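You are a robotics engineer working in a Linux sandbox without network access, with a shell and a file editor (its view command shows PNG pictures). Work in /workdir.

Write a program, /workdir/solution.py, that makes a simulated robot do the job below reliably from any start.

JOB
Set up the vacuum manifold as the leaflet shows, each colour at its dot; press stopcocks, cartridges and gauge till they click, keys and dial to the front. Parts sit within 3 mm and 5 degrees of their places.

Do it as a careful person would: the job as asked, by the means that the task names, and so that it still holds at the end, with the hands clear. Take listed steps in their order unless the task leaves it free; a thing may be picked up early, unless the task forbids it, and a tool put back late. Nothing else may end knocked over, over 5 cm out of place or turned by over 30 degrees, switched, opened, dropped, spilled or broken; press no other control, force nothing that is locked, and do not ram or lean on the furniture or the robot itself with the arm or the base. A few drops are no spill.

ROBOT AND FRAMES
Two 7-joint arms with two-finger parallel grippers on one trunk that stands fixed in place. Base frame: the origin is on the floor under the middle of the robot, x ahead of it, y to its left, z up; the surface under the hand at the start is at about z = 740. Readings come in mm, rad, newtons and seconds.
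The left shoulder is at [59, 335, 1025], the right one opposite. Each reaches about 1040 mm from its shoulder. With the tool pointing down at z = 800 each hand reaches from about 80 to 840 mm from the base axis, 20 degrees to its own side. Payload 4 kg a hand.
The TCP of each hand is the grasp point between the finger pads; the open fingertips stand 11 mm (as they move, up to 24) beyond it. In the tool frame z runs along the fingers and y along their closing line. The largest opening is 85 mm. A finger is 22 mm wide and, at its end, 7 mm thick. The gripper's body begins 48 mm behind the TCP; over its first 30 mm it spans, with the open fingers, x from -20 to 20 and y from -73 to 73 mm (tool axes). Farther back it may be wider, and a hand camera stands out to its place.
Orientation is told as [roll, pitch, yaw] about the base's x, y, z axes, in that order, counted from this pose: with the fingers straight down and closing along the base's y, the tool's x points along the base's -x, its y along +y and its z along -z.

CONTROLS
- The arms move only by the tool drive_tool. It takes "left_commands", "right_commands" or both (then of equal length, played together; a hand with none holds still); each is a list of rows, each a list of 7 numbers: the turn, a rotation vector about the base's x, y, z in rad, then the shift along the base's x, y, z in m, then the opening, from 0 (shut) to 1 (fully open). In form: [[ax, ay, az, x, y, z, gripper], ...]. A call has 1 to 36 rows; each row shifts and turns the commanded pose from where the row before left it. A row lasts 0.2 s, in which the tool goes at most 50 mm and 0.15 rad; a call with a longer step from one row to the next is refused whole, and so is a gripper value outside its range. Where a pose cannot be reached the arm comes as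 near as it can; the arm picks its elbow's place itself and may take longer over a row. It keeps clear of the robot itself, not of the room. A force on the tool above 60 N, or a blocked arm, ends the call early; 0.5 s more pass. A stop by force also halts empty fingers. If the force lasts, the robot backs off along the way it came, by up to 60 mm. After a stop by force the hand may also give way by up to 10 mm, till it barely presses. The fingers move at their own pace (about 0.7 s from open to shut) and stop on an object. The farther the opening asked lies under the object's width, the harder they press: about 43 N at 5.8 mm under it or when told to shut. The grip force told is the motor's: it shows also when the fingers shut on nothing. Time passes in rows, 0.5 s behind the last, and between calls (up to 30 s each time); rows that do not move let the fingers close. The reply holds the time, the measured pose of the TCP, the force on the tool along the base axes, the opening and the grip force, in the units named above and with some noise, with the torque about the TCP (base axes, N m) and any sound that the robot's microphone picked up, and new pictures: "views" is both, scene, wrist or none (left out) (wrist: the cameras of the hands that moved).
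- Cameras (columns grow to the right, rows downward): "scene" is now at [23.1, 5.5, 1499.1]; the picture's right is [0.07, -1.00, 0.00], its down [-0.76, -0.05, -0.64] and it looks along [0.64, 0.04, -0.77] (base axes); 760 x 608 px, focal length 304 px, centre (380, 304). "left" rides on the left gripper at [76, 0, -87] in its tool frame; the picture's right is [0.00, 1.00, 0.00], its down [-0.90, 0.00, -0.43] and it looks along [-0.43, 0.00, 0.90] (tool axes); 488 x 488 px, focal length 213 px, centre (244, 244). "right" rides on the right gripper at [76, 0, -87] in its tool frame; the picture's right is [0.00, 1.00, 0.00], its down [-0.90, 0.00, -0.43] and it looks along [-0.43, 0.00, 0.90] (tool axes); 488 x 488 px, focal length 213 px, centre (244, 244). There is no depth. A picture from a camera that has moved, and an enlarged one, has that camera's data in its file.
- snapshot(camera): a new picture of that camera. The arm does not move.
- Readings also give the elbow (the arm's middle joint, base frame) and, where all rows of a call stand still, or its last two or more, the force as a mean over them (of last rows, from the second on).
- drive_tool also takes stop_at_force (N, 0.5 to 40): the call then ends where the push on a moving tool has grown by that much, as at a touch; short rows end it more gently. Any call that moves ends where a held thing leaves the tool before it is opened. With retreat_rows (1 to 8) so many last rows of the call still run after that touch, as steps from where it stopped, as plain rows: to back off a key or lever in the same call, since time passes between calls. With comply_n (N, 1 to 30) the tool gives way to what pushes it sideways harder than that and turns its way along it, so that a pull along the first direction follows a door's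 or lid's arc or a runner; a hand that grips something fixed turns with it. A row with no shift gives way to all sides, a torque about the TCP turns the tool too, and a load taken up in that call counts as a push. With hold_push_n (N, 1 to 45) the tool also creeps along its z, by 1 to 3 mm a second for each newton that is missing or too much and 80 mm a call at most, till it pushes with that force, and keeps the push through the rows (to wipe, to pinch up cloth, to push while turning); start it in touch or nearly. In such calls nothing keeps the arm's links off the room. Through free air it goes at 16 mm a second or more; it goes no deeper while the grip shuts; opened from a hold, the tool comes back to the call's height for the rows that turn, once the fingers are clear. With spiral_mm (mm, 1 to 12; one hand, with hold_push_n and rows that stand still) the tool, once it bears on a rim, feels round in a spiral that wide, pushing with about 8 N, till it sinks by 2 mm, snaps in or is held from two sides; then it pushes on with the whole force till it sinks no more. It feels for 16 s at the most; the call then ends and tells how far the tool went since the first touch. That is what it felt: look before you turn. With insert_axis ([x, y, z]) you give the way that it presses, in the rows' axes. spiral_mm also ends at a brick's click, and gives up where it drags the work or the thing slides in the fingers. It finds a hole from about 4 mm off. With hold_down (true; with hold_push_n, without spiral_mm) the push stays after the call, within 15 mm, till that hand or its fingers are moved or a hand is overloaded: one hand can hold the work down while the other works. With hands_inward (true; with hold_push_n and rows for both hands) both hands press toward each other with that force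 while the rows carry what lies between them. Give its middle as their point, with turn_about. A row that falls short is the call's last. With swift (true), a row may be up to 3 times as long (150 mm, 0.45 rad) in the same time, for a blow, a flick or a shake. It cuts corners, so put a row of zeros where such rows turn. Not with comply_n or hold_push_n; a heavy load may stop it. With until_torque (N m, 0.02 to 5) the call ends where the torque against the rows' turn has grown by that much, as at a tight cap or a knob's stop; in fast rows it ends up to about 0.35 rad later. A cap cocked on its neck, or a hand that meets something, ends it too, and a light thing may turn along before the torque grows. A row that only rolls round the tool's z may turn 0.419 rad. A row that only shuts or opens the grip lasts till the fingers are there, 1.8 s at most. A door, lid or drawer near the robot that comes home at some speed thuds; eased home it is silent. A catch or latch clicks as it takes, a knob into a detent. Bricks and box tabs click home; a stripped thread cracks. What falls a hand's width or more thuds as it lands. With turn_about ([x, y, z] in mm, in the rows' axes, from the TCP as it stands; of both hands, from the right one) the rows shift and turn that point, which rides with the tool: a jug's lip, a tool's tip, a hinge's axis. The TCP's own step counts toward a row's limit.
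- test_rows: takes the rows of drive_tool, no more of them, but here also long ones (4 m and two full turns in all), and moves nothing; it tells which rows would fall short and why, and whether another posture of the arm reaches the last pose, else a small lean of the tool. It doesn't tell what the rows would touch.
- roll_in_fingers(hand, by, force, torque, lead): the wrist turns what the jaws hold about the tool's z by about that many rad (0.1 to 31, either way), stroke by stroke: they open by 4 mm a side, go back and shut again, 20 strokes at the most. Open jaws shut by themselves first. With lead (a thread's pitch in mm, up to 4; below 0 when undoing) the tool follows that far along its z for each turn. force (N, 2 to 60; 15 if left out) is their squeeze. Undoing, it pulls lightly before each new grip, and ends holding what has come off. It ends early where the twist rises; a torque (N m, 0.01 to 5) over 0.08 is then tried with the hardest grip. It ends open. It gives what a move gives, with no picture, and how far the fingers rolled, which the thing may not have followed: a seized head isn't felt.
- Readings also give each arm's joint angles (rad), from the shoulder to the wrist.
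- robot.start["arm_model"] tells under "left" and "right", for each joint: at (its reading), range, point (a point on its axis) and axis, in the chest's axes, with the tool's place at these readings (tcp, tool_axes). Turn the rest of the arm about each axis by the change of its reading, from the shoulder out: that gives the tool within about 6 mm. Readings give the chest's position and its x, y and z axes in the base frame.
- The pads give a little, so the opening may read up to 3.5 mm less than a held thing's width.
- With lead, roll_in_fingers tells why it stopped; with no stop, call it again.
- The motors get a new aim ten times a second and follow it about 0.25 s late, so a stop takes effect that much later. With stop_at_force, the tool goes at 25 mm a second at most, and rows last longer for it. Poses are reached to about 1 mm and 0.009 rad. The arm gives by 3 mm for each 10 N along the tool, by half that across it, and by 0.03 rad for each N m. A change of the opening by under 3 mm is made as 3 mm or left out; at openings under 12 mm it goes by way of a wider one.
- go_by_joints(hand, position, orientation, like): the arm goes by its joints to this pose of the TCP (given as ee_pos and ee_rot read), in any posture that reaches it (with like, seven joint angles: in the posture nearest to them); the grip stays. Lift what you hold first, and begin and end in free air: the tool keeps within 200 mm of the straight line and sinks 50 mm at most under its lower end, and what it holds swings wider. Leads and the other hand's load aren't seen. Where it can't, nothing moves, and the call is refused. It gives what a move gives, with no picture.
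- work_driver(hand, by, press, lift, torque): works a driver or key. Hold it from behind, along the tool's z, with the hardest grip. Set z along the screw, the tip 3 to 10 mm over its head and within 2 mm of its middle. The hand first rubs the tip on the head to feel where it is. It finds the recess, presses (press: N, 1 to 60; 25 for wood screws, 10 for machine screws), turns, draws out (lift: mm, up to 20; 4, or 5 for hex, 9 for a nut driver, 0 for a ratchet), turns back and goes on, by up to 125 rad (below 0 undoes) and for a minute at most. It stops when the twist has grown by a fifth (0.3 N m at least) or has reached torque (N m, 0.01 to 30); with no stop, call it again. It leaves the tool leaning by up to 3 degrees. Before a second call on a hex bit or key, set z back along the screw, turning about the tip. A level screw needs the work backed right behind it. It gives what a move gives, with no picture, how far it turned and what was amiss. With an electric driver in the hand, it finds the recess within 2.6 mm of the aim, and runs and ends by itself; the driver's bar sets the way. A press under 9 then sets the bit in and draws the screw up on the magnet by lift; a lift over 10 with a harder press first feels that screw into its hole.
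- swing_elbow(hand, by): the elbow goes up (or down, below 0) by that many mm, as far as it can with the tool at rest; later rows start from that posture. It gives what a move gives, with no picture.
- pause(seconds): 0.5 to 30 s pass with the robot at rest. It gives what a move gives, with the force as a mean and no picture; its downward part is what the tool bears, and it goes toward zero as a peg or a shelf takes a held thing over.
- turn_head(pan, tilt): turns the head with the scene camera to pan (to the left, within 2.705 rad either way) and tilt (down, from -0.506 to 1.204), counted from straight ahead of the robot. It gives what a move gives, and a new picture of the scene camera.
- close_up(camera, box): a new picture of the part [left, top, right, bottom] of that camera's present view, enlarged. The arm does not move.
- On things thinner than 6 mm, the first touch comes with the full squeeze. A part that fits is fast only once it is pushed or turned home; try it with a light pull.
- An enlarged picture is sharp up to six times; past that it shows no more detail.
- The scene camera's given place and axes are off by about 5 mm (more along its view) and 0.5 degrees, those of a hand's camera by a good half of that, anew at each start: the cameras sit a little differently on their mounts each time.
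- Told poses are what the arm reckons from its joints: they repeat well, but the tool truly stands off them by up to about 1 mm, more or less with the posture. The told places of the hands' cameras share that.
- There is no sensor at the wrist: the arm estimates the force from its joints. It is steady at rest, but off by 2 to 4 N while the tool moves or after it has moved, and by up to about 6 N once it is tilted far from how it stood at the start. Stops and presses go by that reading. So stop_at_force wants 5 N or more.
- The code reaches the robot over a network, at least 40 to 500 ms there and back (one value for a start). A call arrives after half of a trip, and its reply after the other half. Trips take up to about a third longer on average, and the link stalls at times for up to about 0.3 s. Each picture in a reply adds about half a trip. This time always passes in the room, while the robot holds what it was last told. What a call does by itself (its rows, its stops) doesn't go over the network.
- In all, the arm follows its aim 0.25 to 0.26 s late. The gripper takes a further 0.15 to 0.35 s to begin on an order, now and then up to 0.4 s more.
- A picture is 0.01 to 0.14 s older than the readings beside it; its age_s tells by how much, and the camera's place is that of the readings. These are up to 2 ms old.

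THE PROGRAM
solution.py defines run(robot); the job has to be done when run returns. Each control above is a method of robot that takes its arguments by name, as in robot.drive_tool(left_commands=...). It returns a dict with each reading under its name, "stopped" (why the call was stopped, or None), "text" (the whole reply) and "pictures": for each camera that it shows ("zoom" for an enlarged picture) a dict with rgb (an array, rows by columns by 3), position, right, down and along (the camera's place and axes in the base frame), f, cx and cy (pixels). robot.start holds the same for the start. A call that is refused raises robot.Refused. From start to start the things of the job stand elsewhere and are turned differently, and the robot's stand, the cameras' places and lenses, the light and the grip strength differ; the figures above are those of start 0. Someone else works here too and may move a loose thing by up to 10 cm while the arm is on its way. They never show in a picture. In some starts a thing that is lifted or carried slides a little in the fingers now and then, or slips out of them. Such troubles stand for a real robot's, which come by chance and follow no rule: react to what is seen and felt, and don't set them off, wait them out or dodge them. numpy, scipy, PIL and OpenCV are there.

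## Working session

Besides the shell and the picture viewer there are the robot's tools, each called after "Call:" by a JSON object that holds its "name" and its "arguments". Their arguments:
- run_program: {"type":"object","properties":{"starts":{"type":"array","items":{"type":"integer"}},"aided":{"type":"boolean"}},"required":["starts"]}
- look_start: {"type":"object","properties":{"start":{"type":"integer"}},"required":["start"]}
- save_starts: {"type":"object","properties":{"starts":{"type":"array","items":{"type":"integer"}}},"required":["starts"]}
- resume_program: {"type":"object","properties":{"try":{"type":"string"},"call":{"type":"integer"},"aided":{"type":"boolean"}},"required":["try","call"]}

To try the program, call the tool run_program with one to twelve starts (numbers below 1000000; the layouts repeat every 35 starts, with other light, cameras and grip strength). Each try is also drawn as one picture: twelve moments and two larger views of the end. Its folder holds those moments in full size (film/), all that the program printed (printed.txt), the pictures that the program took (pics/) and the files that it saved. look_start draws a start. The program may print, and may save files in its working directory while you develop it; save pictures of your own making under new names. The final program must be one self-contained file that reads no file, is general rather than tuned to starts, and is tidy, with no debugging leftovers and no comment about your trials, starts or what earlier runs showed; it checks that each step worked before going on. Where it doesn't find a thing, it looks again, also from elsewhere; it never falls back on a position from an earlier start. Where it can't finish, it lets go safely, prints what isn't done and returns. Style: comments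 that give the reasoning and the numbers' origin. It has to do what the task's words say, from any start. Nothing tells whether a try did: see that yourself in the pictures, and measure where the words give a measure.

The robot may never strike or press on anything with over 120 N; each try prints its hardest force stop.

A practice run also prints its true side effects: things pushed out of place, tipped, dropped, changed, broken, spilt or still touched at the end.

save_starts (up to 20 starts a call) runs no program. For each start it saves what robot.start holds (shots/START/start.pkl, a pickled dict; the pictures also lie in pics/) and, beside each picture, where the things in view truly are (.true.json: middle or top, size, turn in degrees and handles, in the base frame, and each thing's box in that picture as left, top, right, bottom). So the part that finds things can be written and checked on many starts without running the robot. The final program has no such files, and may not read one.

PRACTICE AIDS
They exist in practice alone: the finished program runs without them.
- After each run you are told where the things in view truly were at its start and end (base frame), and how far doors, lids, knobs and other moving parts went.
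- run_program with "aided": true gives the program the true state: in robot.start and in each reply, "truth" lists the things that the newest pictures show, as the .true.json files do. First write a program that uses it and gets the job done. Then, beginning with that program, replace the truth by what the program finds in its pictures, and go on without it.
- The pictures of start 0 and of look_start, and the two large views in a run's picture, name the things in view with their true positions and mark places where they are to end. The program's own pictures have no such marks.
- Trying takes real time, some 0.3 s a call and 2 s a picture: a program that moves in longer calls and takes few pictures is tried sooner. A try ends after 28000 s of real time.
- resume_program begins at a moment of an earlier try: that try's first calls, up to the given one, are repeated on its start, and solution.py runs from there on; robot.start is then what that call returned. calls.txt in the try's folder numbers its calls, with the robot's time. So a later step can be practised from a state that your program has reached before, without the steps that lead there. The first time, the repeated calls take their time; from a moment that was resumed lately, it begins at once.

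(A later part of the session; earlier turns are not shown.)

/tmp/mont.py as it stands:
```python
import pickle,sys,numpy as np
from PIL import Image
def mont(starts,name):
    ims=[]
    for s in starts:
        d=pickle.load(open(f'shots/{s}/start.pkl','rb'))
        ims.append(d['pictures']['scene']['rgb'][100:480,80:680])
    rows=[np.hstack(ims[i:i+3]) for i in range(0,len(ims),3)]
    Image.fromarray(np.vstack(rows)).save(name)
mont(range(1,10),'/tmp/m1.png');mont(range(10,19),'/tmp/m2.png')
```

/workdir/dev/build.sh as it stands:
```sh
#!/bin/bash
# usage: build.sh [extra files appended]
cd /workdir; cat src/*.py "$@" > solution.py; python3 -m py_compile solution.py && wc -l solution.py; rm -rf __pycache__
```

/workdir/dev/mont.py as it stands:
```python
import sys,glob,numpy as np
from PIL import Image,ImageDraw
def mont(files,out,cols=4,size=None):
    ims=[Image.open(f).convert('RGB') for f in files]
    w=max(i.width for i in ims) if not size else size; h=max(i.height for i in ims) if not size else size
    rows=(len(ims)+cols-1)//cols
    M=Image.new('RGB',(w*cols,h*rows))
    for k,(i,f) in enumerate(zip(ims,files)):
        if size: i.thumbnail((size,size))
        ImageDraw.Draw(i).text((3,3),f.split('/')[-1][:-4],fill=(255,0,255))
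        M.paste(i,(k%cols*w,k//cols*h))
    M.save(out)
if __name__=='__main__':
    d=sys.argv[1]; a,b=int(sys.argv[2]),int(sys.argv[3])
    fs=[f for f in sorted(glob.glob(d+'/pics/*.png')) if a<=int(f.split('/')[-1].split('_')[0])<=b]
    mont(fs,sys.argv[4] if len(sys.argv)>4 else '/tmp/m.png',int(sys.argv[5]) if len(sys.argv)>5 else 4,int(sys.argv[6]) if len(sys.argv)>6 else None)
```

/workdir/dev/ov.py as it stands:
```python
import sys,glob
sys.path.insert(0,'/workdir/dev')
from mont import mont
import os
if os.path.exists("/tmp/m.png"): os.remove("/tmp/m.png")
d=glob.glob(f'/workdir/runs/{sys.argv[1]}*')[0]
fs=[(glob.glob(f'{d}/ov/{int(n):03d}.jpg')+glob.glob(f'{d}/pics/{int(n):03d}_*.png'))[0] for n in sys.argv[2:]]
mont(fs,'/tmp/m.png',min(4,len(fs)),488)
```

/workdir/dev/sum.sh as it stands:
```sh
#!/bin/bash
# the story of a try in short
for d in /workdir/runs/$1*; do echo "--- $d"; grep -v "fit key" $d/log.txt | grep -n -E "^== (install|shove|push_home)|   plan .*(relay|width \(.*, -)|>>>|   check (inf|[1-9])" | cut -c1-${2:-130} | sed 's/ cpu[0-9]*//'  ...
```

```bash
cd /workdir; dev/build.sh dev/debug.py; grep -v "fit key" runs/038_start7/log.txt | awk '/^436 /,/^475 /' | cut -c1-220
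```

```text
2181 solution.py
436 t810 r drive 6 [  0.    0.  -28.7] at [699.8, -278.2, 817.3] F [0.5, -0.2, 1.6] w 27.7 0.1
437 t812 r drive 1 [0. 0. 0.] at [699.8, -278.7, 817.6] F [0.2, -0.1, 1.3] w 19.8 44.9
438 close_up {'camera': 'right', 'box': [154, 176, 316, 338]}
   fit black cartridge q0.57 d [-0.3  0.2  0. ] [ 0. -0.  0.] at [ 699.3 -277.9  748.5] 106.9 
439 t814 r drive 3 [ 0.  0. 12.] at [699.1, -278.4, 830.2] F [0.5, -0.3, -0.4] w 19.8 44.7
== plan black cartridge cpu102
   plan right cost 11.0 width (20.8, 28) spot (0, 0, 45) lean 0 direct
== approach right cpu102
440 t821 r drive 34 [-243.   386.1  141.4] at [456.7, 107.3, 971.5] F [0.2, -1.0, 0.0] w 19.8 45.0 q [0.801, 0.735, -0.063, 1.018, 0.044, 1.391, -1.37]
441 close_up {'camera': 'right', 'box': [160, 171, 322, 333]}
   fit plate q0.76 d [0.1 0.4 0. ] [ 0.  0. -0.] at [499.7  89.8 819. ] 150.7 | err [-0.3  0.8  0. ] yaw -0 tilt 0/0
   search plate 21 0.06 [496.6  89.3 819. ]
== feel right cpu103
   rim [456.2 108.2 939.1]
442 t822 r drive 1 [-0.4  0.8  0. ] at [456.6, 108.4, 971.0] F [0.3, -0.9, 0.5] w 19.8 44.7
443 t826 r drive 17 [  0.    0.  -43.9] at [456.3, 108.9, 939.2] F [-0.6, -0.3, 1.0] w 19.8 44.8 q [0.794, 0.757, -0.065, 1.079, 0.033, 1.311, -1.365] stopped in row 15 (right hand): the force on the tool changed by as m
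   rim [458.9 113.  939.2]
444 t827 r drive 2 [0. 0. 4.] at [456.3, 108.7, 943.5] F [-0.3, -1.2, 0.3] w 19.8 44.6
445 close_up {'camera': 'right', 'box': [160, 174, 322, 336]}
   fit plate q0.96 d [-0.3  0.1  0. ] [ 0.  0. -0.] at [499.4  89.8 819. ] 150.7 | err [-0.6  0.8  0. ] yaw -0 tilt 0/0
   fit black cartridge q0.75 d [0. 0. 0.] [-0.2 -0.3 -0. ] at [455.1 109.2 874.3] 150.5 
   fit black cartridge q0.75 d [0. 0. 0.] [-0.2 -0.3 -0. ] at [455.1 109.2 874.3] 150.5 
   fit black cartridge q0.77 d [ 0.2 -0.   0. ] [-0.2 -0.4 -0. ] at [455.3 109.2 874.3] 150.5 
== enter right cpu103
   rim [459.  112.8 939.2]
446 t828 r drive 1 [ 2.7  4.1 -1.3] at [458.4, 112.7, 942.4] F [-0.5, 0.0, -1.0] w 19.8 44.3
447 t829 r drive 1 [ 0.6  0.1 -0.2] at [459.6, 112.7, 941.9] F [-0.2, 0.0, -0.7] w 19.8 44.6
448 t830 r drive 1 [-0.6  0.1  0.3] at [458.5, 112.4, 941.7] F [-0.1, -0.7, -0.3] w 19.8 44.7
449 t832 r drive 12 [  0.    0.  -21.5] at [458.6, 112.8, 937.9] F [-0.1, -1.4, 0.7] w 19.8 44.9 stopped in row 7 (right hand): the force on the tool changed by as much as was asked; the commanded pose now lies on the ro
== wiggle cpu103
450 t836 r drive 18 [  0.  -0. -12.] at [461.0, 114.2, 936.6] F [0.6, -0.9, 12.3] w 19.8 44.9 q [0.798, 0.768, -0.061, 1.068, 0.031, 1.297, -1.365]
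451 t837 r drive 2 [ 0.   0.  10.7] at [459.7, 112.9, 937.0] F [1.5, 1.1, 0.9] w 19.8 44.8
== press cpu103
452 t838 r drive 2 [ 0.2  0.3 -3. ] at [459.8, 114.0, 936.9] F [2.2, 0.6, 4.3] w 19.8 44.9
453 t839 r drive 2 [ 0.3 -0.5 -3. ] at [459.8, 113.8, 936.9] F [1.3, 0.4, 8.4] w 19.8 45.3
454 t841 r drive 2 [ 0.2 -0.4 -3. ] at [459.8, 113.9, 936.9] F [0.8, 0.0, 11.2] w 19.8 44.5
455 t842 r drive 2 [ 0.1 -0.5 -3. ] at [459.8, 113.6, 936.8] F [0.1, 0.2, 15.0] w 19.8 44.7
456 t843 r drive 2 [-0.7  1.8 11.8] at [459.6, 113.9, 937.0] F [2.2, 1.2, 0.7] w 19.8 45.0
457 t844 r drive 1 [0. 0. 0.] at [458.4, 113.6, 936.7] F [0.4, 0.6, 0.5] w 28.5 0.1
458 t845 r drive 3 [ 0.   0.  27.4] at [458.7, 113.2, 964.5] F [-1.6, -0.2, 1.6] w 28.5 0.1
== check black cartridge cpu103
459 t848 r drive 9 [-51.  -50.  -10.5] at [407.7, 63.7, 953.8] F [0.1, -0.1, 0.6] w 28.5 0.0
460 close_up {'camera': 'right', 'box': [107, 122, 269, 284]}
   fit plate q0.67 d [-1.7 -0.2  0. ] [0.  0.  0.1] at [497.7  89.7 819. ] 150.8 | err [-0.3  0.7  0. ] yaw -0 tilt 0/0
   search plate 21 0.25 [498.4  89.8 819. ]
   fit plate q0.70 d [-0.7 -0.2  0. ] [0.  0.  0.2] at [497.7  89.6 819. ] 150.9 | err [-0.3  0.6  0. ] yaw -0 tilt 0/0
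   fit black cartridge q0.33 d [ 0.3 -0.2  2.6] [-0.   1.8 -0. ] at [456.3 112.7 865.6] 150.8 
461 t856 r drive 33 [48.3 -0.8 40.2] at [456.6, 62.6, 994.2] F [-0.3, -0.7, -0.7] w 28.5 0.1 q [0.255, 0.599, -0.86, 1.452, 0.543, 1.052, 1.405]
462 t858 r swing 1 [0 0 0] at [456.4, 62.5, 994.3] F [-0.5, 0.3, 0.3] w 28.5 0.1
463 close_up {'camera': 'right', 'box': [176, 111, 338, 273]}
   fit plate q0.78 d [ 0.1 -0.1  0. ] [ 0.   0.  -0.2] at [497.9  89.6 819. ] 150.6 | err [-0.1  0.6  0. ] yaw -0 tilt 0/0
   search plate 21 0.21 [495.7  88.6 819. ]
   fit plate q0.73 d [2.2 1.  0. ] [0.  0.  1.2] at [497.9  89.6 819. ] 150.6 | err [-0.1  0.6  0. ] yaw -0 tilt 0/0
   fit black cartridge q0.20 d [-0.4  0.1 -2.2] [-0.5  0.3 -0. ] at [455.8 113.2 860.8] 150.6 
   check inf
>>> the black cartridge does not sit right
== survey cpu104
464 t866 r drive 30 [ -36.4 -392.5    5.7] at [419.7, -329.9, 999.3] F [0.0, 0.2, 1.3] w 28.5 0.0 q [0.302, 0.178, 0.365, 1.827, -0.066, 1.148, 0.084]
465 close_up {'camera': 'scene', 'box': [95, 170, 285, 322]}
466 close_up {'camera': 'scene', 'box': [285, 170, 475, 322]}
467 close_up {'camera': 'scene', 'box': [475, 170, 665, 322]}
468 close_up {'camera': 'scene', 'box': [95, 322, 285, 474]}
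469 close_up {'camera': 'scene', 'box': [285, 322, 475, 474]}
470 close_up {'camera': 'scene', 'box': [475, 322, 665, 474]}
== find_fallen black cartridge cpu105
   search black cartridge 36842 0.44 [565.2 139.  733. ]
471 t874 l drive 17 [ 185.2 -371.1 -174.8] at [565.2, 188.9, 825.0] F [0.3, -0.3, -1.0] w 18.2 0.1 q [0.37, 0.915, 0.18, 1.189, -0.113, 1.311, 0.173]
472 close_up {'camera': 'left', 'box': [229, 111, 406, 288]}
   search black cartridge 349 0.05 [547.2 127.  747. ]
   search black cartridge 349 0.10 [505.1 143.9 742.9]
   search black cartridge 349 0.10 [507.4 152.4 764.3]
   search black cartridge 349 0.08 [525.3 156.  779.9]
   search black cartridge 349 0.08 [555.2 119.  816. ]
473 t880 l drive 22 [ 50.  -49.9  -0.9] at [615.4, 139.3, 822.5] F [1.7, -0.3, -0.8] w 18.2 0.1 q [0.25, 1.087, -0.243, 0.831, 0.208, 1.499, 1.681]
474 close_up {'camera': 'left', 'box': [196, 126, 358, 288]}
   search black cartridge 349 0.04 [556.2 105.  747. ]
   search black cartridge 349 0.09 [525.3 125.9 756.9]
   search black cartridge 349 0.06 [517.1 122.6 764.3]
   search black cartridge 349 0.10 [519.1 122.9 793.9]
   search black cartridge 349 0.09 [540.2 115.  816.5]
475 t886 l drive 23 [-109.1  -26.3   98. ] at [506.0, 113.0, 920.9] F [1.9, -1.8, -0.7] w 18.2 0.0 q [0.508, 0.738, 0.093, 1.21, -0.042, 1.456, 0.089]
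```

```bash
cd /workdir; cat src/c_vision.py; cat src/a_geometry.py | head -60
```

```text
# -------------------------------------------------------------------- vision
# Things are first found by their colours (search), then measured by their edges (fit).

def evidence_table():
    """How much a pixel's label speaks for (+1) or against (-1) the paint expected there."""
    table = 2 * np.eye(len(PAINT)) - 1
    for paint, label, worth in (
            ('brass', 'yellow', 1), ('blue', 'slate', -0.5), ('frost', 'glass', 1),
            ('frost', 'grey', 0.5), ('frost', 'white', 0), ('frost', 'table', -0.5),
            ('glass', 'grey', 0.5), ('glass', 'white', 0), ('white', 'glass', 0.5),
            ('white', 'grey', 0.2), ('grey', 'glass', 0.5), ('grey', 'slate', 0.5),
            ('black', 'slate', 0.7), ('black', 'grey', -0.5), ('slate', 'black', 0.7),
            ('slate', 'grey', 0.4), ('slate', 'glass', 0), ('hand', 'black', 1),
            ('hand', 'slate', 1), ('hole', 'black', 1), ('hole', 'slate', 1)):
        table[PAINT[paint], PAINT[label]] = worth
    table[PAINT['any']] = table[:, PAINT['any']] = 0
    return table.astype(np.float32)


EVIDENCE = evidence_table()


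def classify(rgb):
    """Labels each pixel. Ratios of channels are used, since shade leaves them alone."""
    r, g, b = np.moveaxis(np.log(cv2.GaussianBlur(rgb, (0, 0), 0.8) + 8), -1, 0)
    redder, bluer = r - g, b - g
    hue = np.degrees(np.arctan2(bluer + 0.04, redder))
    vivid = np.hypot(redder, bluer + 0.04) > 0.33      # the table has 0.16, the paints 0.7 up
    cool = bluer - redder + 0.25                       # table 0, glass 0.1, racks 0.25, blue 0.7 up
    light = np.exp(g) - 8
    rules = (('red', vivid & (abs(hue) < 45)), ('yellow', vivid & (abs(hue + 80) <= 35)),
             ('green', vivid & (abs(hue + 150) < 35)), ('blue', (cool > 0.58) & (hue > 90)),
             ('table', (cool < 0.055) & (light > 50)), ('black', light < 50),
             ('slate', light < 88), ('white', light > 168), ('glass', cool < 0.18))
    return np.select([rule for _, rule in rules], [PAINT[name] for name, _ in rules],
                     PAINT['grey']).astype(np.uint8)


class Camera:
    """What is known of a camera beyond its told place: its mount's error and colour cast."""

    def __init__(self, shift, turn):
        self.doubt = np.diag([shift] * 3 + [rad(turn)] * 3)
        self.mount = np.eye(4)
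        self.gain = np.ones(3)


class View:
    """One picture. `blind` is the part of the robot that may stand in it."""

    def __init__(self, picture, camera, blind):
        self.camera, self.blind = camera, blind
        self.raw = cv2.GaussianBlur(np.asarray(picture['rgb'], np.float32), (0, 0), 0.8)
        self.size = np.array(self.raw.shape[1::-1])
        axes = np.array([picture['right'], picture['down'], picture['along']]).T
        self.told = pose(picture['position'], Rotation.from_matrix(axes).as_rotvec())
        self.focal = float(picture['f'])
        self.centre = np.array([picture['cx'], picture['cy']], float) - 0.5
        self.rgb = self.labels = None

    @property
    def at(self):
        return self.told @ self.camera.mount

    def pixel(self, points):
        q = (points - origin(self.at)) @ self.at[:3, :3]
        return self.centre + self.focal * q[..., :2] / np.maximum(q[..., 2:], 1)

    def rays(self, pixels):
        q = (pixels - self.centre) / self.focal
        return unit(np.concatenate([q, np.ones_like(q[..., :1])], -1)) @ self.at[:3, :3].T

    def on_level(self, pixels, z):
        rays = self.rays(pixels)
        return origin(self.at) + rays * (z - self.at[2, 3]) / np.minimum(rays[..., 2:], -1e-3)

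    def inside(self, pixels):
        return ((pixels > 3) & (pixels < self.size - 4)).all(-1)

    def shows(self, thing):
        """Whether the thing can be measured here. A vial seen along its axis is all but invisible,
        and from close by the chamber shows one end only, through its own glass."""
        sight = thing.middle - origin(self.at)
        if thing.kind == 'vial' and abs(unit(sight) @ thing.at[:3, 2]) > np.cos(rad(18)):
            return False
        return self.inside(self.pixel(thing.middle)) and (thing.kind != 'chamber' or norm(sight) > 180)

    def scale(self, point):
        """Pixels per mm at this point."""
        return self.focal / max((point - origin(self.at)) @ self.at[:3, 2], 1)

    def within(self, shape, low, high):
        """The solids that may show between these two pixels."""
        q = self.pixel(shape.corners())
        return shape[((q.max(1) > low) & (q.min(1) < high)).all(-1)]

    def balance(self, scene):
        """Takes out exposure and colour cast, by the table and the white things in view."""
        q = np.stack(np.meshgrid(*np.linspace(4, self.size - 5, 36).T), -1).reshape(-1, 2)
        _, paint, expected = (scene + self.blind).cast(origin(self.at), self.rays(q))
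        seen = self.raw[q[:, 1].astype(int), q[:, 0].astype(int)] + 1
        table = (paint == PAINT['table']) & in_area(self.on_level(q, TABLE_Z), WORK_AREA)
        white = (paint == PAINT['white']) & (expected[:, 1] > 190)
        for known in (table, table | white):
            if known.sum() > 100:
                self.camera.gain = np.median(expected[known] / seen[known], 0)
                break
        self.rgb = self.raw * self.camera.gain.astype(np.float32)
        self.labels = classify(self.rgb)
        return self

    def unexplained(self, known):
        """The labels, with all wiped that the known solids account for."""
        labels = np.pad(self.labels[1:-1, 1:-1], 1, constant_values=PAINT['any'])
        known = self.within(known + self.blind, 0, self.size)
        for paint in np.unique(known.paint):
            cover = np.zeros_like(labels)
            for corners in known[known.paint == paint].corners():
                if ((corners - origin(self.at)) @ self.at[:3, 2]).min() > 5:
                    hull = cv2.convexHull(self.pixel(corners).astype(np.int32))
                    cv2.fillConvexPoly(cover, hull, 1)
            cover = cv2.dilate(cover, np.ones((5, 5), np.uint8)) > 0
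            if paint != PAINT['hand']:
                cover &= (EVIDENCE[paint] > 0)[labels]
            labels[cover] = PAINT['any']
        return labels


WORK_AREA = np.array([(300, -450), (960, 680)])     # what the hands can serve well


def in_area(points, area, inset=0):
    return ((points[..., :2] > area[0] + inset) & (points[..., :2] < area[1] - inset)).all(-1)


def table_area(view):
    """The near right and far left corners of the table top, as far as the hands reach. It is the
    largest patch of its colour, and stands square to the robot."""
    points = np.stack(np.meshgrid(np.arange(100, 1300, 5), np.arange(-800, 1000, 5), [TABLE_Z]), -1)[:, :, 0]
    labels = cv2.remap(view.labels, view.pixel(points).astype(np.float32), None, cv2.INTER_NEAREST,
                       borderValue=PAINT['any'])
    mask = cv2.morphologyEx(np.uint8(labels == PAINT['table']), cv2.MORPH_OPEN, np.ones((5, 5)))
    _, patches = cv2.connectedComponents(mask, connectivity=4)
    top = points[patches == np.bincount(patches[patches > 0], minlength=1).argmax(), :2]
    # A hundredth of the top is left out on each side, against stray pixels; that is 10 to 15 mm.
    low, high = np.percentile(top, (1, 99), axis=0) + [[-10], [10]]
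    return np.array([np.minimum(low, WORK_AREA[0]), (WORK_AREA[1, 0], max(high[1], WORK_AREA[1, 1]))])


def template(view, thing, at):
    """Points on what shows of the thing and on the table round it, with their paints.
    Each paint has the same say; but a part's own colour has as much as all the others, and a
    big thing's small colour marks share one."""
    shape, eye = thing.shape.moved(at), origin(view.at)
    rng = np.random.default_rng(0)
    solid = np.resize(np.flatnonzero(shape.paint != PAINT['hole']), 900)
    aims, luck = rng.uniform(-1, 1, (900, 3)), rng.random(900)
    # A third of the aims stray up to 7 mm outside, and some of those past a long thing's ends.
    aims[:, 0] = np.where((luck < 0.05) & (shape.half[solid, 0] > 100), np.sign(aims[:, 0]), aims[:, 0])
    aims *= shape.half[solid] + 7 * (luck[:, None] < 0.35)
    aims = carry(shape.at[solid], aims[:, None])[:, 0]
    rays = unit(aims - eye)
    depth, paint, _ = shape.cast(eye, rays)
    depth = np.where(np.isfinite(depth), depth, (TABLE_Z - eye[2]) / np.minimum(rays[:, 2], -1e-3))
    mute = [PAINT['any'], PAINT['hole']] + [PAINT['table']] * (thing.host is not None)
    own, marks = PAINT.get(thing.colour), [PAINT[colour] for colour in COLOURS[:4]]
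    group = np.where(np.isin(paint, marks) & (paint != own), -1, paint)
    kinds = [p for p in np.unique(group) if (group == p).sum() > 5 and p not in mute]
    if own in kinds and len(kinds) > 1:
        kinds = [p for other in kinds if other != own for p in (own, other)]
    # The paints take turns, so that the first few points already tell a lot.
    pools = {p: itertools.cycle(np.flatnonzero(group == p)) for p in kinds}
    order = np.array([next(pools[p]) for p in itertools.islice(itertools.cycle(kinds), 140)], int)
    return (eye + rays * depth[:, None])[order] - origin(at), paint[order]


def matches(view, labels, thing, stances, places, slack=0):
    """The best of all stances (poses), each shifted to all places, as (score, pose), best first.
    A score runs from -1 to 1 and is 0 for what is hidden. A paint may show `slack` mm off its
    place. Most places are dropped after a few points."""
    paints = np.unique([*thing.shape.paint, PAINT['table']])
    reach = np.ones((2 * int(slack * view.scale(places.mean(0))) + 1,) * 2, np.uint8)
    worth = np.array([cv2.dilate(EVIDENCE[paint][labels], reach) for paint in paints])
    results = []
    for stance in stances:
        points, paint = template(view, thing, pose(places.mean(0)) @ stance)
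        layer = np.searchsorted(paints, paint)
        spots, total = places + origin(stance), np.zeros(len(places))
        for a, b in ((0, 10), (10, 26), (26, 60), (60, None)):
            keep = np.argsort(-total, kind='stable')[:max(len(total) // 6, 60) if a else None]
            spots, total = spots[keep], total[keep]
            q = np.clip(np.rint(view.pixel(spots[:, None] + points[a:b])), 0, view.size - 1).astype(int)
            total += worth[layer[a:b], q[..., 1], q[..., 0]].sum(1)
        results += zip(total / max(len(points), 1), pose(spots) @ attitude(stance))
    return sorted(results, key=lambda result: -result[0])


def search(view, labels, thing, stances, places, step):
    """The best (score, pose), for places `step` mm apart. The five best matches that differ
    are gone over again more finely."""
    leads = []
    for _, at in matches(view, labels, thing, stances, places, 0.8 * step):
        if len(leads) < 5 and all(norm(origin(at) - origin(lead)) > 15 or
                                  norm(rotvec(at @ inv(lead))) > 0.3 for lead in leads):
            leads.append(at)
    turns = spin(rad(sorted(np.arange(-6, 7, 1.5), key=abs) if not thing.small else [0]))
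    return max((matches(view, labels, thing, turns @ attitude(at), grid(origin(at), 2 * step, 1))[0]
                for at in leads), key=lambda result: result[0])


def grid(centre, radius, step):
    ticks = np.arange(-(radius // step), radius // step + 1) * step
    offsets = np.stack(np.meshgrid(ticks, ticks, [0.0]), -1).reshape(-1, 3)
    offsets = offsets[np.argsort(norm(offsets), kind='stable')]     # ties go to the middle
    return centre + offsets[norm(offsets) <= radius * 1.05]


# Points of a thing's model, the normals (in the camera's frame) of the planes through the eye in
# which they were seen, their worth, and the worth of all that were looked for.
Sighting = namedtuple('Sighting', 'view thing points normals worth sought')


def edges(view, thing, others, span):
    """Looks for the thing's edges within `span` pixels of where they are expected."""
    eye, shape, scale = origin(view.at), thing.placed, view.scale(origin(thing.at))
    points, ways, curves = shape.outline(eye, 4 / scale)
    q = view.pixel(points)
    points, ways, curves, q = (a[view.inside(q)] for a in (points, ways, curves, q))
    if not len(q):
        return Sighting(view, thing, points, points, np.zeros(0), 0)
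    along = unit(view.pixel(points + 0.01 * ways) - q)
    across = along[:, ::-1] * (-1, 1)
    # An edge counts if nothing hides it and its two sides should differ in colour.
    scene = shape + view.within(others + view.blind, q.min(0) - 2, q.max(0) + 2)
    depth, paint, colour = (np.split(a, 2) for a in scene.cast(
        eye, view.rays(np.vstack([q + 1.5 * across, q - 1.5 * across]))))
    contrast = colour[0] - colour[1]
    bulge = np.sqrt(3 * curves / scale) / np.maximum(norm(np.cross(ways, unit(points - eye))), 0.1)
    use = ((np.minimum(*depth) > norm(points - eye) - 1 - 5 / scale - bulge) & (norm(contrast) > 10)
           & ~np.isin(paint, [PAINT['any'], PAINT['hand']]).any(0))
    # Glass bends and mirrors what is behind it: of such things only a band's edges, and a flat
    # pane's against the table, are quite as modelled.
    plain = (np.isin(paint, PAINT.get(thing.colour)).any(0)
             | np.isin(paint, [PAINT['table'], PAINT['glass']]).all(0))
    worth = use * np.where(plain | (thing.kind not in ('vial', 'chamber')), 1, 0.15)
    # Points on parallel edges err alike, so each direction counts as 20 readings at the most.
    direction = abs(ways @ thing.at[:3, :3]).argmax(1)
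    worth *= 20 / np.maximum(np.bincount(direction, worth, 3), 20)[direction]
    points, q, along, across, contrast, worth = (
        a[use] for a in (points, q, along, across, contrast, worth))
    if not len(q):
        return Sighting(view, thing, points, points, worth, 0)
    steps = np.arange(-span - 1, span + 2)
    line = q[:, None] + steps[:, None] * across[:, None]
    profile = sum(cv2.remap(view.rgb, (line + k * along[:, None]).astype(np.float32), None,
                            cv2.INTER_LINEAR, borderMode=cv2.BORDER_REPLICATE)
                  for k in (-1.2, 0, 1.2)) / 3
    slope = np.gradient(dot(profile, unit(contrast)[:, None]), axis=1)[:, 1:-1]
    before, here, after = slope[:, :-2], slope[:, 1:-1], slope[:, 2:]
    merit = np.where((here >= before) & (here >= after), np.sqrt(np.maximum(here, 0)), 0)
    pick = np.arange(len(q)), (merit * np.exp(-(steps[2:-2] / span) ** 2 / 0.72)).argmax(1)
    before, here, after = before[pick], here[pick], after[pick]
    offset = steps[2:-2][pick[1]] + np.clip(
        0.5 * (before - after) / np.minimum(before - 2 * here + after, -1e-6), -0.5, 0.5)
    seen = (merit[pick] > 0) & (here > np.maximum(1, 0.04 * norm(contrast)))
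    q = q + offset[:, None] * across
    normals = unit(np.cross(view.rays(q), view.rays(q + along)))
    return Sighting(view, thing, carry(inv(thing.at), points[seen]), normals[seen] @ view.at[:3, :3],
                    worth[seen], worth.sum())


def freedom(at, slides, turns, about=None):
    """The small motions open to a thing, as columns in its own frame; each is given in the
    room's axes, as long as it is likely to be."""
    lever = np.zeros(3) if about is None else origin(at) - about
    columns = [(s, np.zeros(3)) for s in slides] + [(np.cross(w, lever), w) for w in turns]
    return (np.array(columns, float) @ at[:3, :3]).reshape(-1, 6).T


def fit(views, loose, others, spans, cameras=(), leads=()):
    """Moves the loose things ({thing: freedom}) and the cameras' mounts till the models' edges
    lie on the pictures'. Each round looks for them anew, but the first may be given as `leads`.
    Gives for each thing the share of its edges found within 1.5 pixels."""
    motions = {**loose, **{camera: camera.doubt for camera in cameras}}
    ends = np.cumsum([0] + [m.shape[1] for m in motions.values()])
    cells = {key: slice(a, b) for key, a, b in zip(motions, ends, ends[1:])}
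    starts = {key: key.at if key in loose else key.mount for key in motions}
    state = np.zeros(ends[-1])
    for span in spans:
        sightings, leads = leads or [
            edges(view, thing, union([others] + [t.placed for t in loose if t is not thing]), span)
            for view, thing in itertools.product(views, loose)], ()
        for _ in range(4):
            # Gauss-Newton with Cauchy weights; a reading is good to a sixth of the span.
            stiffness, pull = np.eye(len(state)), -state
            tally = {thing: np.zeros(2) for thing in loose}
            for view, thing, points, normals, worth, sought in sightings:
                link = inv(view.at) @ thing.at
                seen = carry(link, points)
                normals = normals * (view.focal / np.maximum(seen[:, 2:], 1))
                miss, own = dot(seen, normals), normals @ link[:3, :3]
                slopes = np.zeros((len(miss), len(state)))
                slopes[:, cells[thing]] = np.c_[own, np.cross(points, own)] @ loose[thing]
                if view.camera in cells:
                    slopes[:, cells[view.camera]] = -np.c_[
                        normals, np.cross(seen, normals)] @ view.camera.doubt
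                weight = worth / ((span / 6) ** 2 + miss ** 2)
                stiffness += slopes.T * weight @ slopes
                pull = pull - slopes.T @ (weight * miss)
                tally[thing] += worth[abs(miss) < 1.5].sum(), sought
            state = state + np.linalg.solve(stiffness, pull)
            for key, motion in motions.items():
                moved = starts[key] @ pose(*np.split(motion @ state[cells[key]], 2))
                setattr(key, 'at' if key in loose else 'mount', moved)
    return {thing: found / max(sought, 10) for thing, (found, sought) in tally.items()}

import itertools
from collections import namedtuple
from contextlib import contextmanager
from functools import lru_cache

import cv2
import numpy as np
from scipy.ndimage import maximum_filter1d
from scipy.optimize import linear_sum_assignment
from scipy.spatial.transform import Rotation

# ------------------------------------------------------------------ geometry
# Lengths are in mm; a pose is a 4 x 4 matrix, or a stack of them.

X, Y, Z = np.eye(3)
rad = np.radians


def pose(shift=(0, 0, 0), turn=(0, 0, 0)):
    """The pose with this origin and this rotation vector."""
    shift, turn = np.broadcast_arrays(np.asarray(shift, float), np.asarray(turn, float))
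    out = np.zeros(shift.shape[:-1] + (4, 4))
    rotation = Rotation.from_rotvec(turn.reshape(-1, 3).copy()).as_matrix()
    out[..., :3, :3] = rotation.reshape(shift.shape + (3,))
    out[..., :3, 3] = shift
    out[..., 3, 3] = 1
    return out


def spin(angle, axis=Z):
    return pose(turn=np.multiply.outer(angle, axis))


def origin(at):
    return at[..., :3, 3]


def rotvec(at):
    return Rotation.from_matrix(at[..., :3, :3]).as_rotvec()


def heading(at):
    return np.arctan2(at[..., 1, 0], at[..., 0, 0])


def attitude(at):
    """The pose's rotation alone."""
    return pose(-origin(at)) @ at


def tilt(at):
    return np.arccos(np.clip(at[..., 2, 2], -1, 1))


def carry(at, points):
    return np.asarray(points, float) @ at[..., :3, :3].swapaxes(-1, -2) + (
        origin(at) if at.ndim == 2 else origin(at)[..., None, :])


def raised(at, height):
```

```bash
cd /workdir; grep -v "fit key" runs/038_start7/log.txt | awk '/^510 /,/^545 /' | cut -c1-200; python3 dev/ov.py 038_start7 445 460
```

```text
510 t981 r drive 12 [  0.    0.  -58.2] at [659.8, -149.8, 789.8] F [-1.2, -0.9, 0.6] w 28.5 0.0
511 t982 r drive 1 [-0.7  0.7  0.4] at [659.1, -148.5, 790.8] F [-0.9, -0.5, 0.1] w 28.5 0.1
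512 t983 r drive 1 [ 0.  -0.6 -0.6] at [659.3, -149.8, 788.9] F [-1.4, -0.7, -0.2] w 28.5 0.2
513 t984 r drive 1 [0. 0. 0.] at [659.1, -149.8, 790.5] F [-1.7, -0.8, 0.0] w 16.0 44.8
514 close_up {'camera': 'right', 'box': [144, 223, 306, 385]}
   fit blue cartridge q0.22 d [ 1.1 -2.3  0. ] [-0. -0.  0.] at [ 666.7 -161.8  748.5] 108.5 | err [ 1.7 -2.8 -0.5] yaw 0 tilt 0/0
515 t986 r drive 3 [ 0.  0. 12.] at [658.8, -149.6, 802.1] F [-2.0, -0.8, -0.5] w 16.0 44.8
== plan blue cartridge cpu121
   plan right cost 0.5 width (15, 27) spot (0, 0, 15) lean 30 direct
== approach right cpu121
516 t994 r drive 36 [-169.6  231.1  125.3] at [490.1, 81.0, 927.2] F [0.2, -0.5, 1.1] w 16.0 44.4 q [0.618, 0.78, 0.246, 1.23, -0.73, 1.299, -1.211]
517 t995 r drive 1 [ 0.  -0.  -0.5] at [488.9, 81.0, 926.2] F [-0.3, -0.3, 1.3] w 16.0 44.5
518 close_up {'camera': 'right', 'box': [133, 192, 319, 378]}
   fit plate q0.92 d [-0.4 -0.   0. ] [0.  0.  0.1] at [497.4  89.6 819. ] 150.7 | err [-0.6  0.6  0. ] yaw -0 tilt 0/0
== feel right cpu121
   rim [488.7  81.5 912. ]
519 t998 r drive 13 [  0.    0.  -26.2] at [488.5, 82.1, 911.4] F [-1.5, -0.7, 2.7] w 16.0 44.6 q [0.632, 0.796, 0.264, 1.253, -0.752, 1.274, -1.18] stopped in row 11 (right hand): the force on the to
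   rim [491.4  86.3 911.4]
520 t999 r drive 2 [0. 0. 4.] at [489.7, 81.2, 915.8] F [-2.2, 0.2, 1.4] w 16.0 44.8
521 close_up {'camera': 'right', 'box': [137, 202, 315, 380]}
   fit plate q0.93 d [-0.2  0.3  0. ] [0.  0.  0.1] at [497.3  89.9 819. ] 150.8 | err [-0.7  0.9  0. ] yaw -0 tilt 0/0
   fit blue cartridge q0.31 d [-0.5  1.1  0. ] [-0.5 -0.3 -0. ] at [483.3  92.3 874.4] -74.1 | err [-2.   3.6  0.4] yaw 0 tilt 1/0
   fit blue cartridge q0.30 d [-1.   2.1  0. ] [-0.2 -0.1 -0. ] at [482.8  93.3 874.4] -74.1 | err [-2.4  4.4  0.4] yaw 0 tilt 0/0
   fit blue cartridge q0.59 d [ 1.4 -2.   0. ] [-5.3 -3.2 -0. ] at [485.2  89.3 874.4] -74.2 | err [-1.6  3.1  0.2] yaw 0 tilt 6/0
== approach right cpu121
522 t1002 r drive 10 [-1.8  6.6  9.3] at [487.6, 87.5, 925.3] F [-1.4, -0.2, -0.5] w 16.0 45.6
523 close_up {'camera': 'right', 'box': [134, 177, 336, 379]}
   fit plate q0.97 d [-0.2 -0.2  0. ] [ 0.   0.  -0.1] at [497.   89.7 819. ] 150.7 | err [-1.   0.7  0. ] yaw -0 tilt 0/0
== feel right cpu121
   rim [487.7  87.6 910.2]
524 t1005 r drive 14 [  0.    0.  -27.1] at [487.5, 87.5, 910.4] F [-1.5, -0.7, 1.3] w 16.0 45.4 q [0.654, 0.642, 0.257, 1.648, -1.045, 0.864, -1.312] stopped in row 11 (right hand): the force on the 
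   rim [485.   82.8 910.4]
525 t1006 r drive 2 [0. 0. 4.] at [487.1, 87.6, 914.1] F [-1.4, -0.4, 0.9] w 16.0 44.9
526 close_up {'camera': 'right', 'box': [140, 187, 331, 378]}
   fit plate q0.97 d [-0.   0.1  0. ] [0.  0.  0.1] at [497.   89.8 819. ] 150.8 | err [-1.   0.8  0. ] yaw -0 tilt 0/0
   fit blue cartridge q0.56 d [ 0.2  0.6 -0. ] [-0.5 -0.   0. ] at [487.3 102.1 873.8] -104.3 | err [-0.7  4.2 -0.2] yaw 0 tilt 0/7
   fit blue cartridge q0.57 d [ 0.2  0.9 -0. ] [-0.4 -0.   0. ] at [487.3 102.3 873.8] -104.3 | err [-0.7  4.4 -0.2] yaw 0 tilt 0/7
   fit blue cartridge q0.60 d [ 0.2 -0.3 -0. ] [-1.7 -0.   0. ] at [487.3 101.1 873.8] -104.3 | err [-0.7  3.9 -0.2] yaw 0 tilt 2/7
== enter right cpu122
   rim [484.8  81.9 910.3]
527 t1008 r drive 1 [-2.3 -5.7 -0.8] at [485.0, 82.1, 913.5] F [-1.3, 0.9, 0.4] w 16.0 44.5
528 t1010 r drive 13 [  0.    0.  -22.2] at [485.5, 82.4, 909.0] F [-1.9, 0.8, 1.3] w 16.0 45.1 q [0.641, 0.637, 0.248, 1.667, -1.056, 0.859, -1.286] stopped in row 7 (right hand): the force on the to
== wiggle cpu122
529 t1014 r drive 18 [  0.   0. -12.] at [486.8, 83.4, 907.1] F [-1.9, -1.6, 14.3] w 16.0 44.6 q [0.63, 0.642, 0.236, 1.67, -1.072, 0.85, -1.265]
530 t1015 r drive 2 [ 0.   0.  10.1] at [485.5, 82.5, 907.7] F [1.3, 1.2, 1.4] w 16.0 44.7
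== press cpu122
531 t1016 r drive 2 [ 0.4  0.  -3. ] at [485.6, 82.6, 907.6] F [-0.3, -0.6, 6.0] w 16.0 44.7
532 t1017 r drive 2 [ 0.1 -0.3 -3. ] at [485.6, 82.5, 907.5] F [-1.4, -1.9, 10.4] w 16.0 45.4
533 t1018 r drive 2 [-0.1 -0.4 -3. ] at [485.7, 82.3, 907.4] F [-2.0, -1.8, 14.3] w 16.0 45.1
534 t1019 r drive 2 [-0.2 -0.3 -3. ] at [485.7, 82.3, 907.3] F [-3.0, -2.7, 18.4] w 16.0 44.6
535 t1020 r drive 2 [-0.4 -0.4 -3. ] at [485.4, 82.0, 906.5] F [-2.7, -2.5, 22.5] w 16.0 44.9
536 t1021 r drive 2 [-0.2 -0.2 -3. ] at [485.4, 82.0, 906.2] F [-3.3, -2.8, 25.6] w 16.0 45.0
537 t1022 r drive 2 [-0.2 -0.3 -3. ] at [485.6, 81.9, 905.7] F [-4.2, -2.3, 29.5] w 16.0 44.9
538 t1023 r drive 3 [ 0.7  1.2 19. ] at [485.3, 82.2, 906.1] F [1.9, 2.4, 2.2] w 16.0 45.1
539 t1025 r drive 1 [0. 0. 0.] at [484.9, 81.5, 904.8] F [-0.3, 0.7, 0.4] w 27.0 0.0
540 t1026 r drive 6 [ 0.   0.  61.2] at [484.8, 81.1, 966.4] F [-3.0, -0.3, 0.0] w 27.0 0.1
== check blue cartridge cpu122
541 t1031 r drive 19 [-49.8 -34.5 -12.4] at [435.3, 47.3, 953.3] F [-0.3, -1.0, 0.2] w 27.0 0.0 q [0.995, 0.44, 0.307, 1.656, -0.201, 0.808, -0.866]
542 close_up {'camera': 'right', 'box': [105, 127, 267, 289]}
   fit plate q0.75 d [ 0.6 -0.   0. ] [ 0.   0.  -0.2] at [497.6  89.8 819. ] 150.6 | err [-0.4  0.8  0. ] yaw -0 tilt 0/0
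   search plate 21 0.22 [499.   91.8 819. ]
   fit plate q0.67 d [-1.5 -2.   0. ] [ 0.   0.  -1.7] at [497.5  89.8 819. ] 150.6 | err [-0.5  0.8  0. ] yaw -0 tilt 0/0
   fit blue cartridge q0.27 d [0.2 0.1 2.5] [2.1 0.6 0. ] at [485.8  96.7 865.5] -104.4 | err [ 0.1  2.6 -0.5] yaw 0 tilt 2/7
543 t1035 r drive 12 [ 0.3 49.3 40.7] at [435.8, 96.7, 994.6] F [-0.1, -1.2, -0.5] w 27.0 0.1
544 close_up {'camera': 'right', 'box': [142, 108, 304, 270]}
   fit plate q0.71 d [ 0.1 -0.2  0. ] [0. 0. 0.] at [497.7  89.7 819. ] 150.6 | err [-0.3  0.7  0. ] yaw -0 tilt 0/0
   search plate 21 0.33 [498.6  91.8 819. ]
   fit plate q0.63 d [-0.9 -2.2  0. ] [ 0.   0.  -1.5] at [497.7  89.7 819. ] 150.6 | err [-0.3  0.7  0. ] yaw -0 tilt 0/0
   fit blue cartridge q0.22 d [0.2 0.1 1.5] [1.6 0.1 0. ] at [485.8  96.5 864.5] -104.4 | err [-0.1  2.6 -1.5] yaw 0 tilt 2/7
   check inf
>>> the blue cartridge does not sit right
== survey cpu123
545 t1041 r drive 23 [ -15.8 -426.7    5.4] at [420.0, -330.2, 1000.6] F [-2.3, 0.1, -0.1] w 27.0 0.1 q [0.351, 0.178, 0.428, 1.829, -0.082, 1.152, 0.098]
```

View /tmp/m.png

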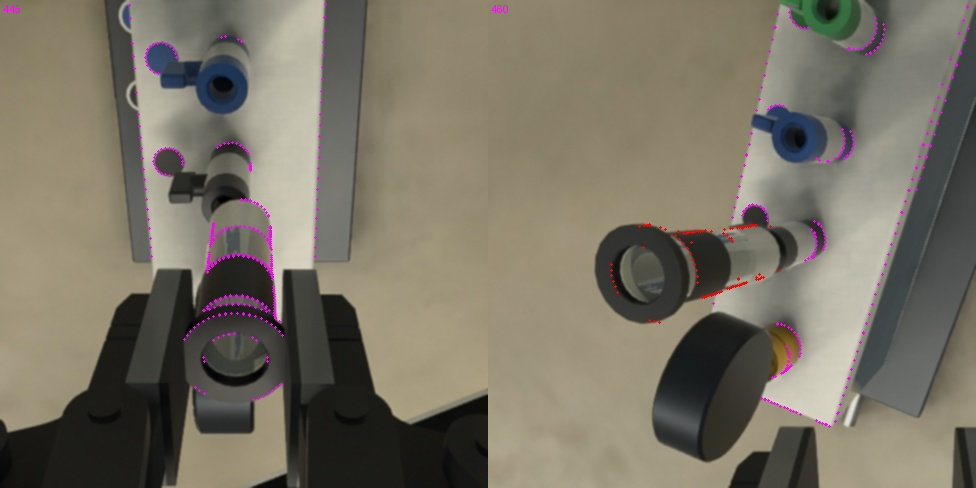

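```bash
cd /workdir; dev/sum.sh 038_start7 | sed -n '1,200p' | awk -F: '$1>1090' | cut -c1-170 | head -120; python3 dev/ov.py 038_start7 463 542 544
```

```text
(no output)
```

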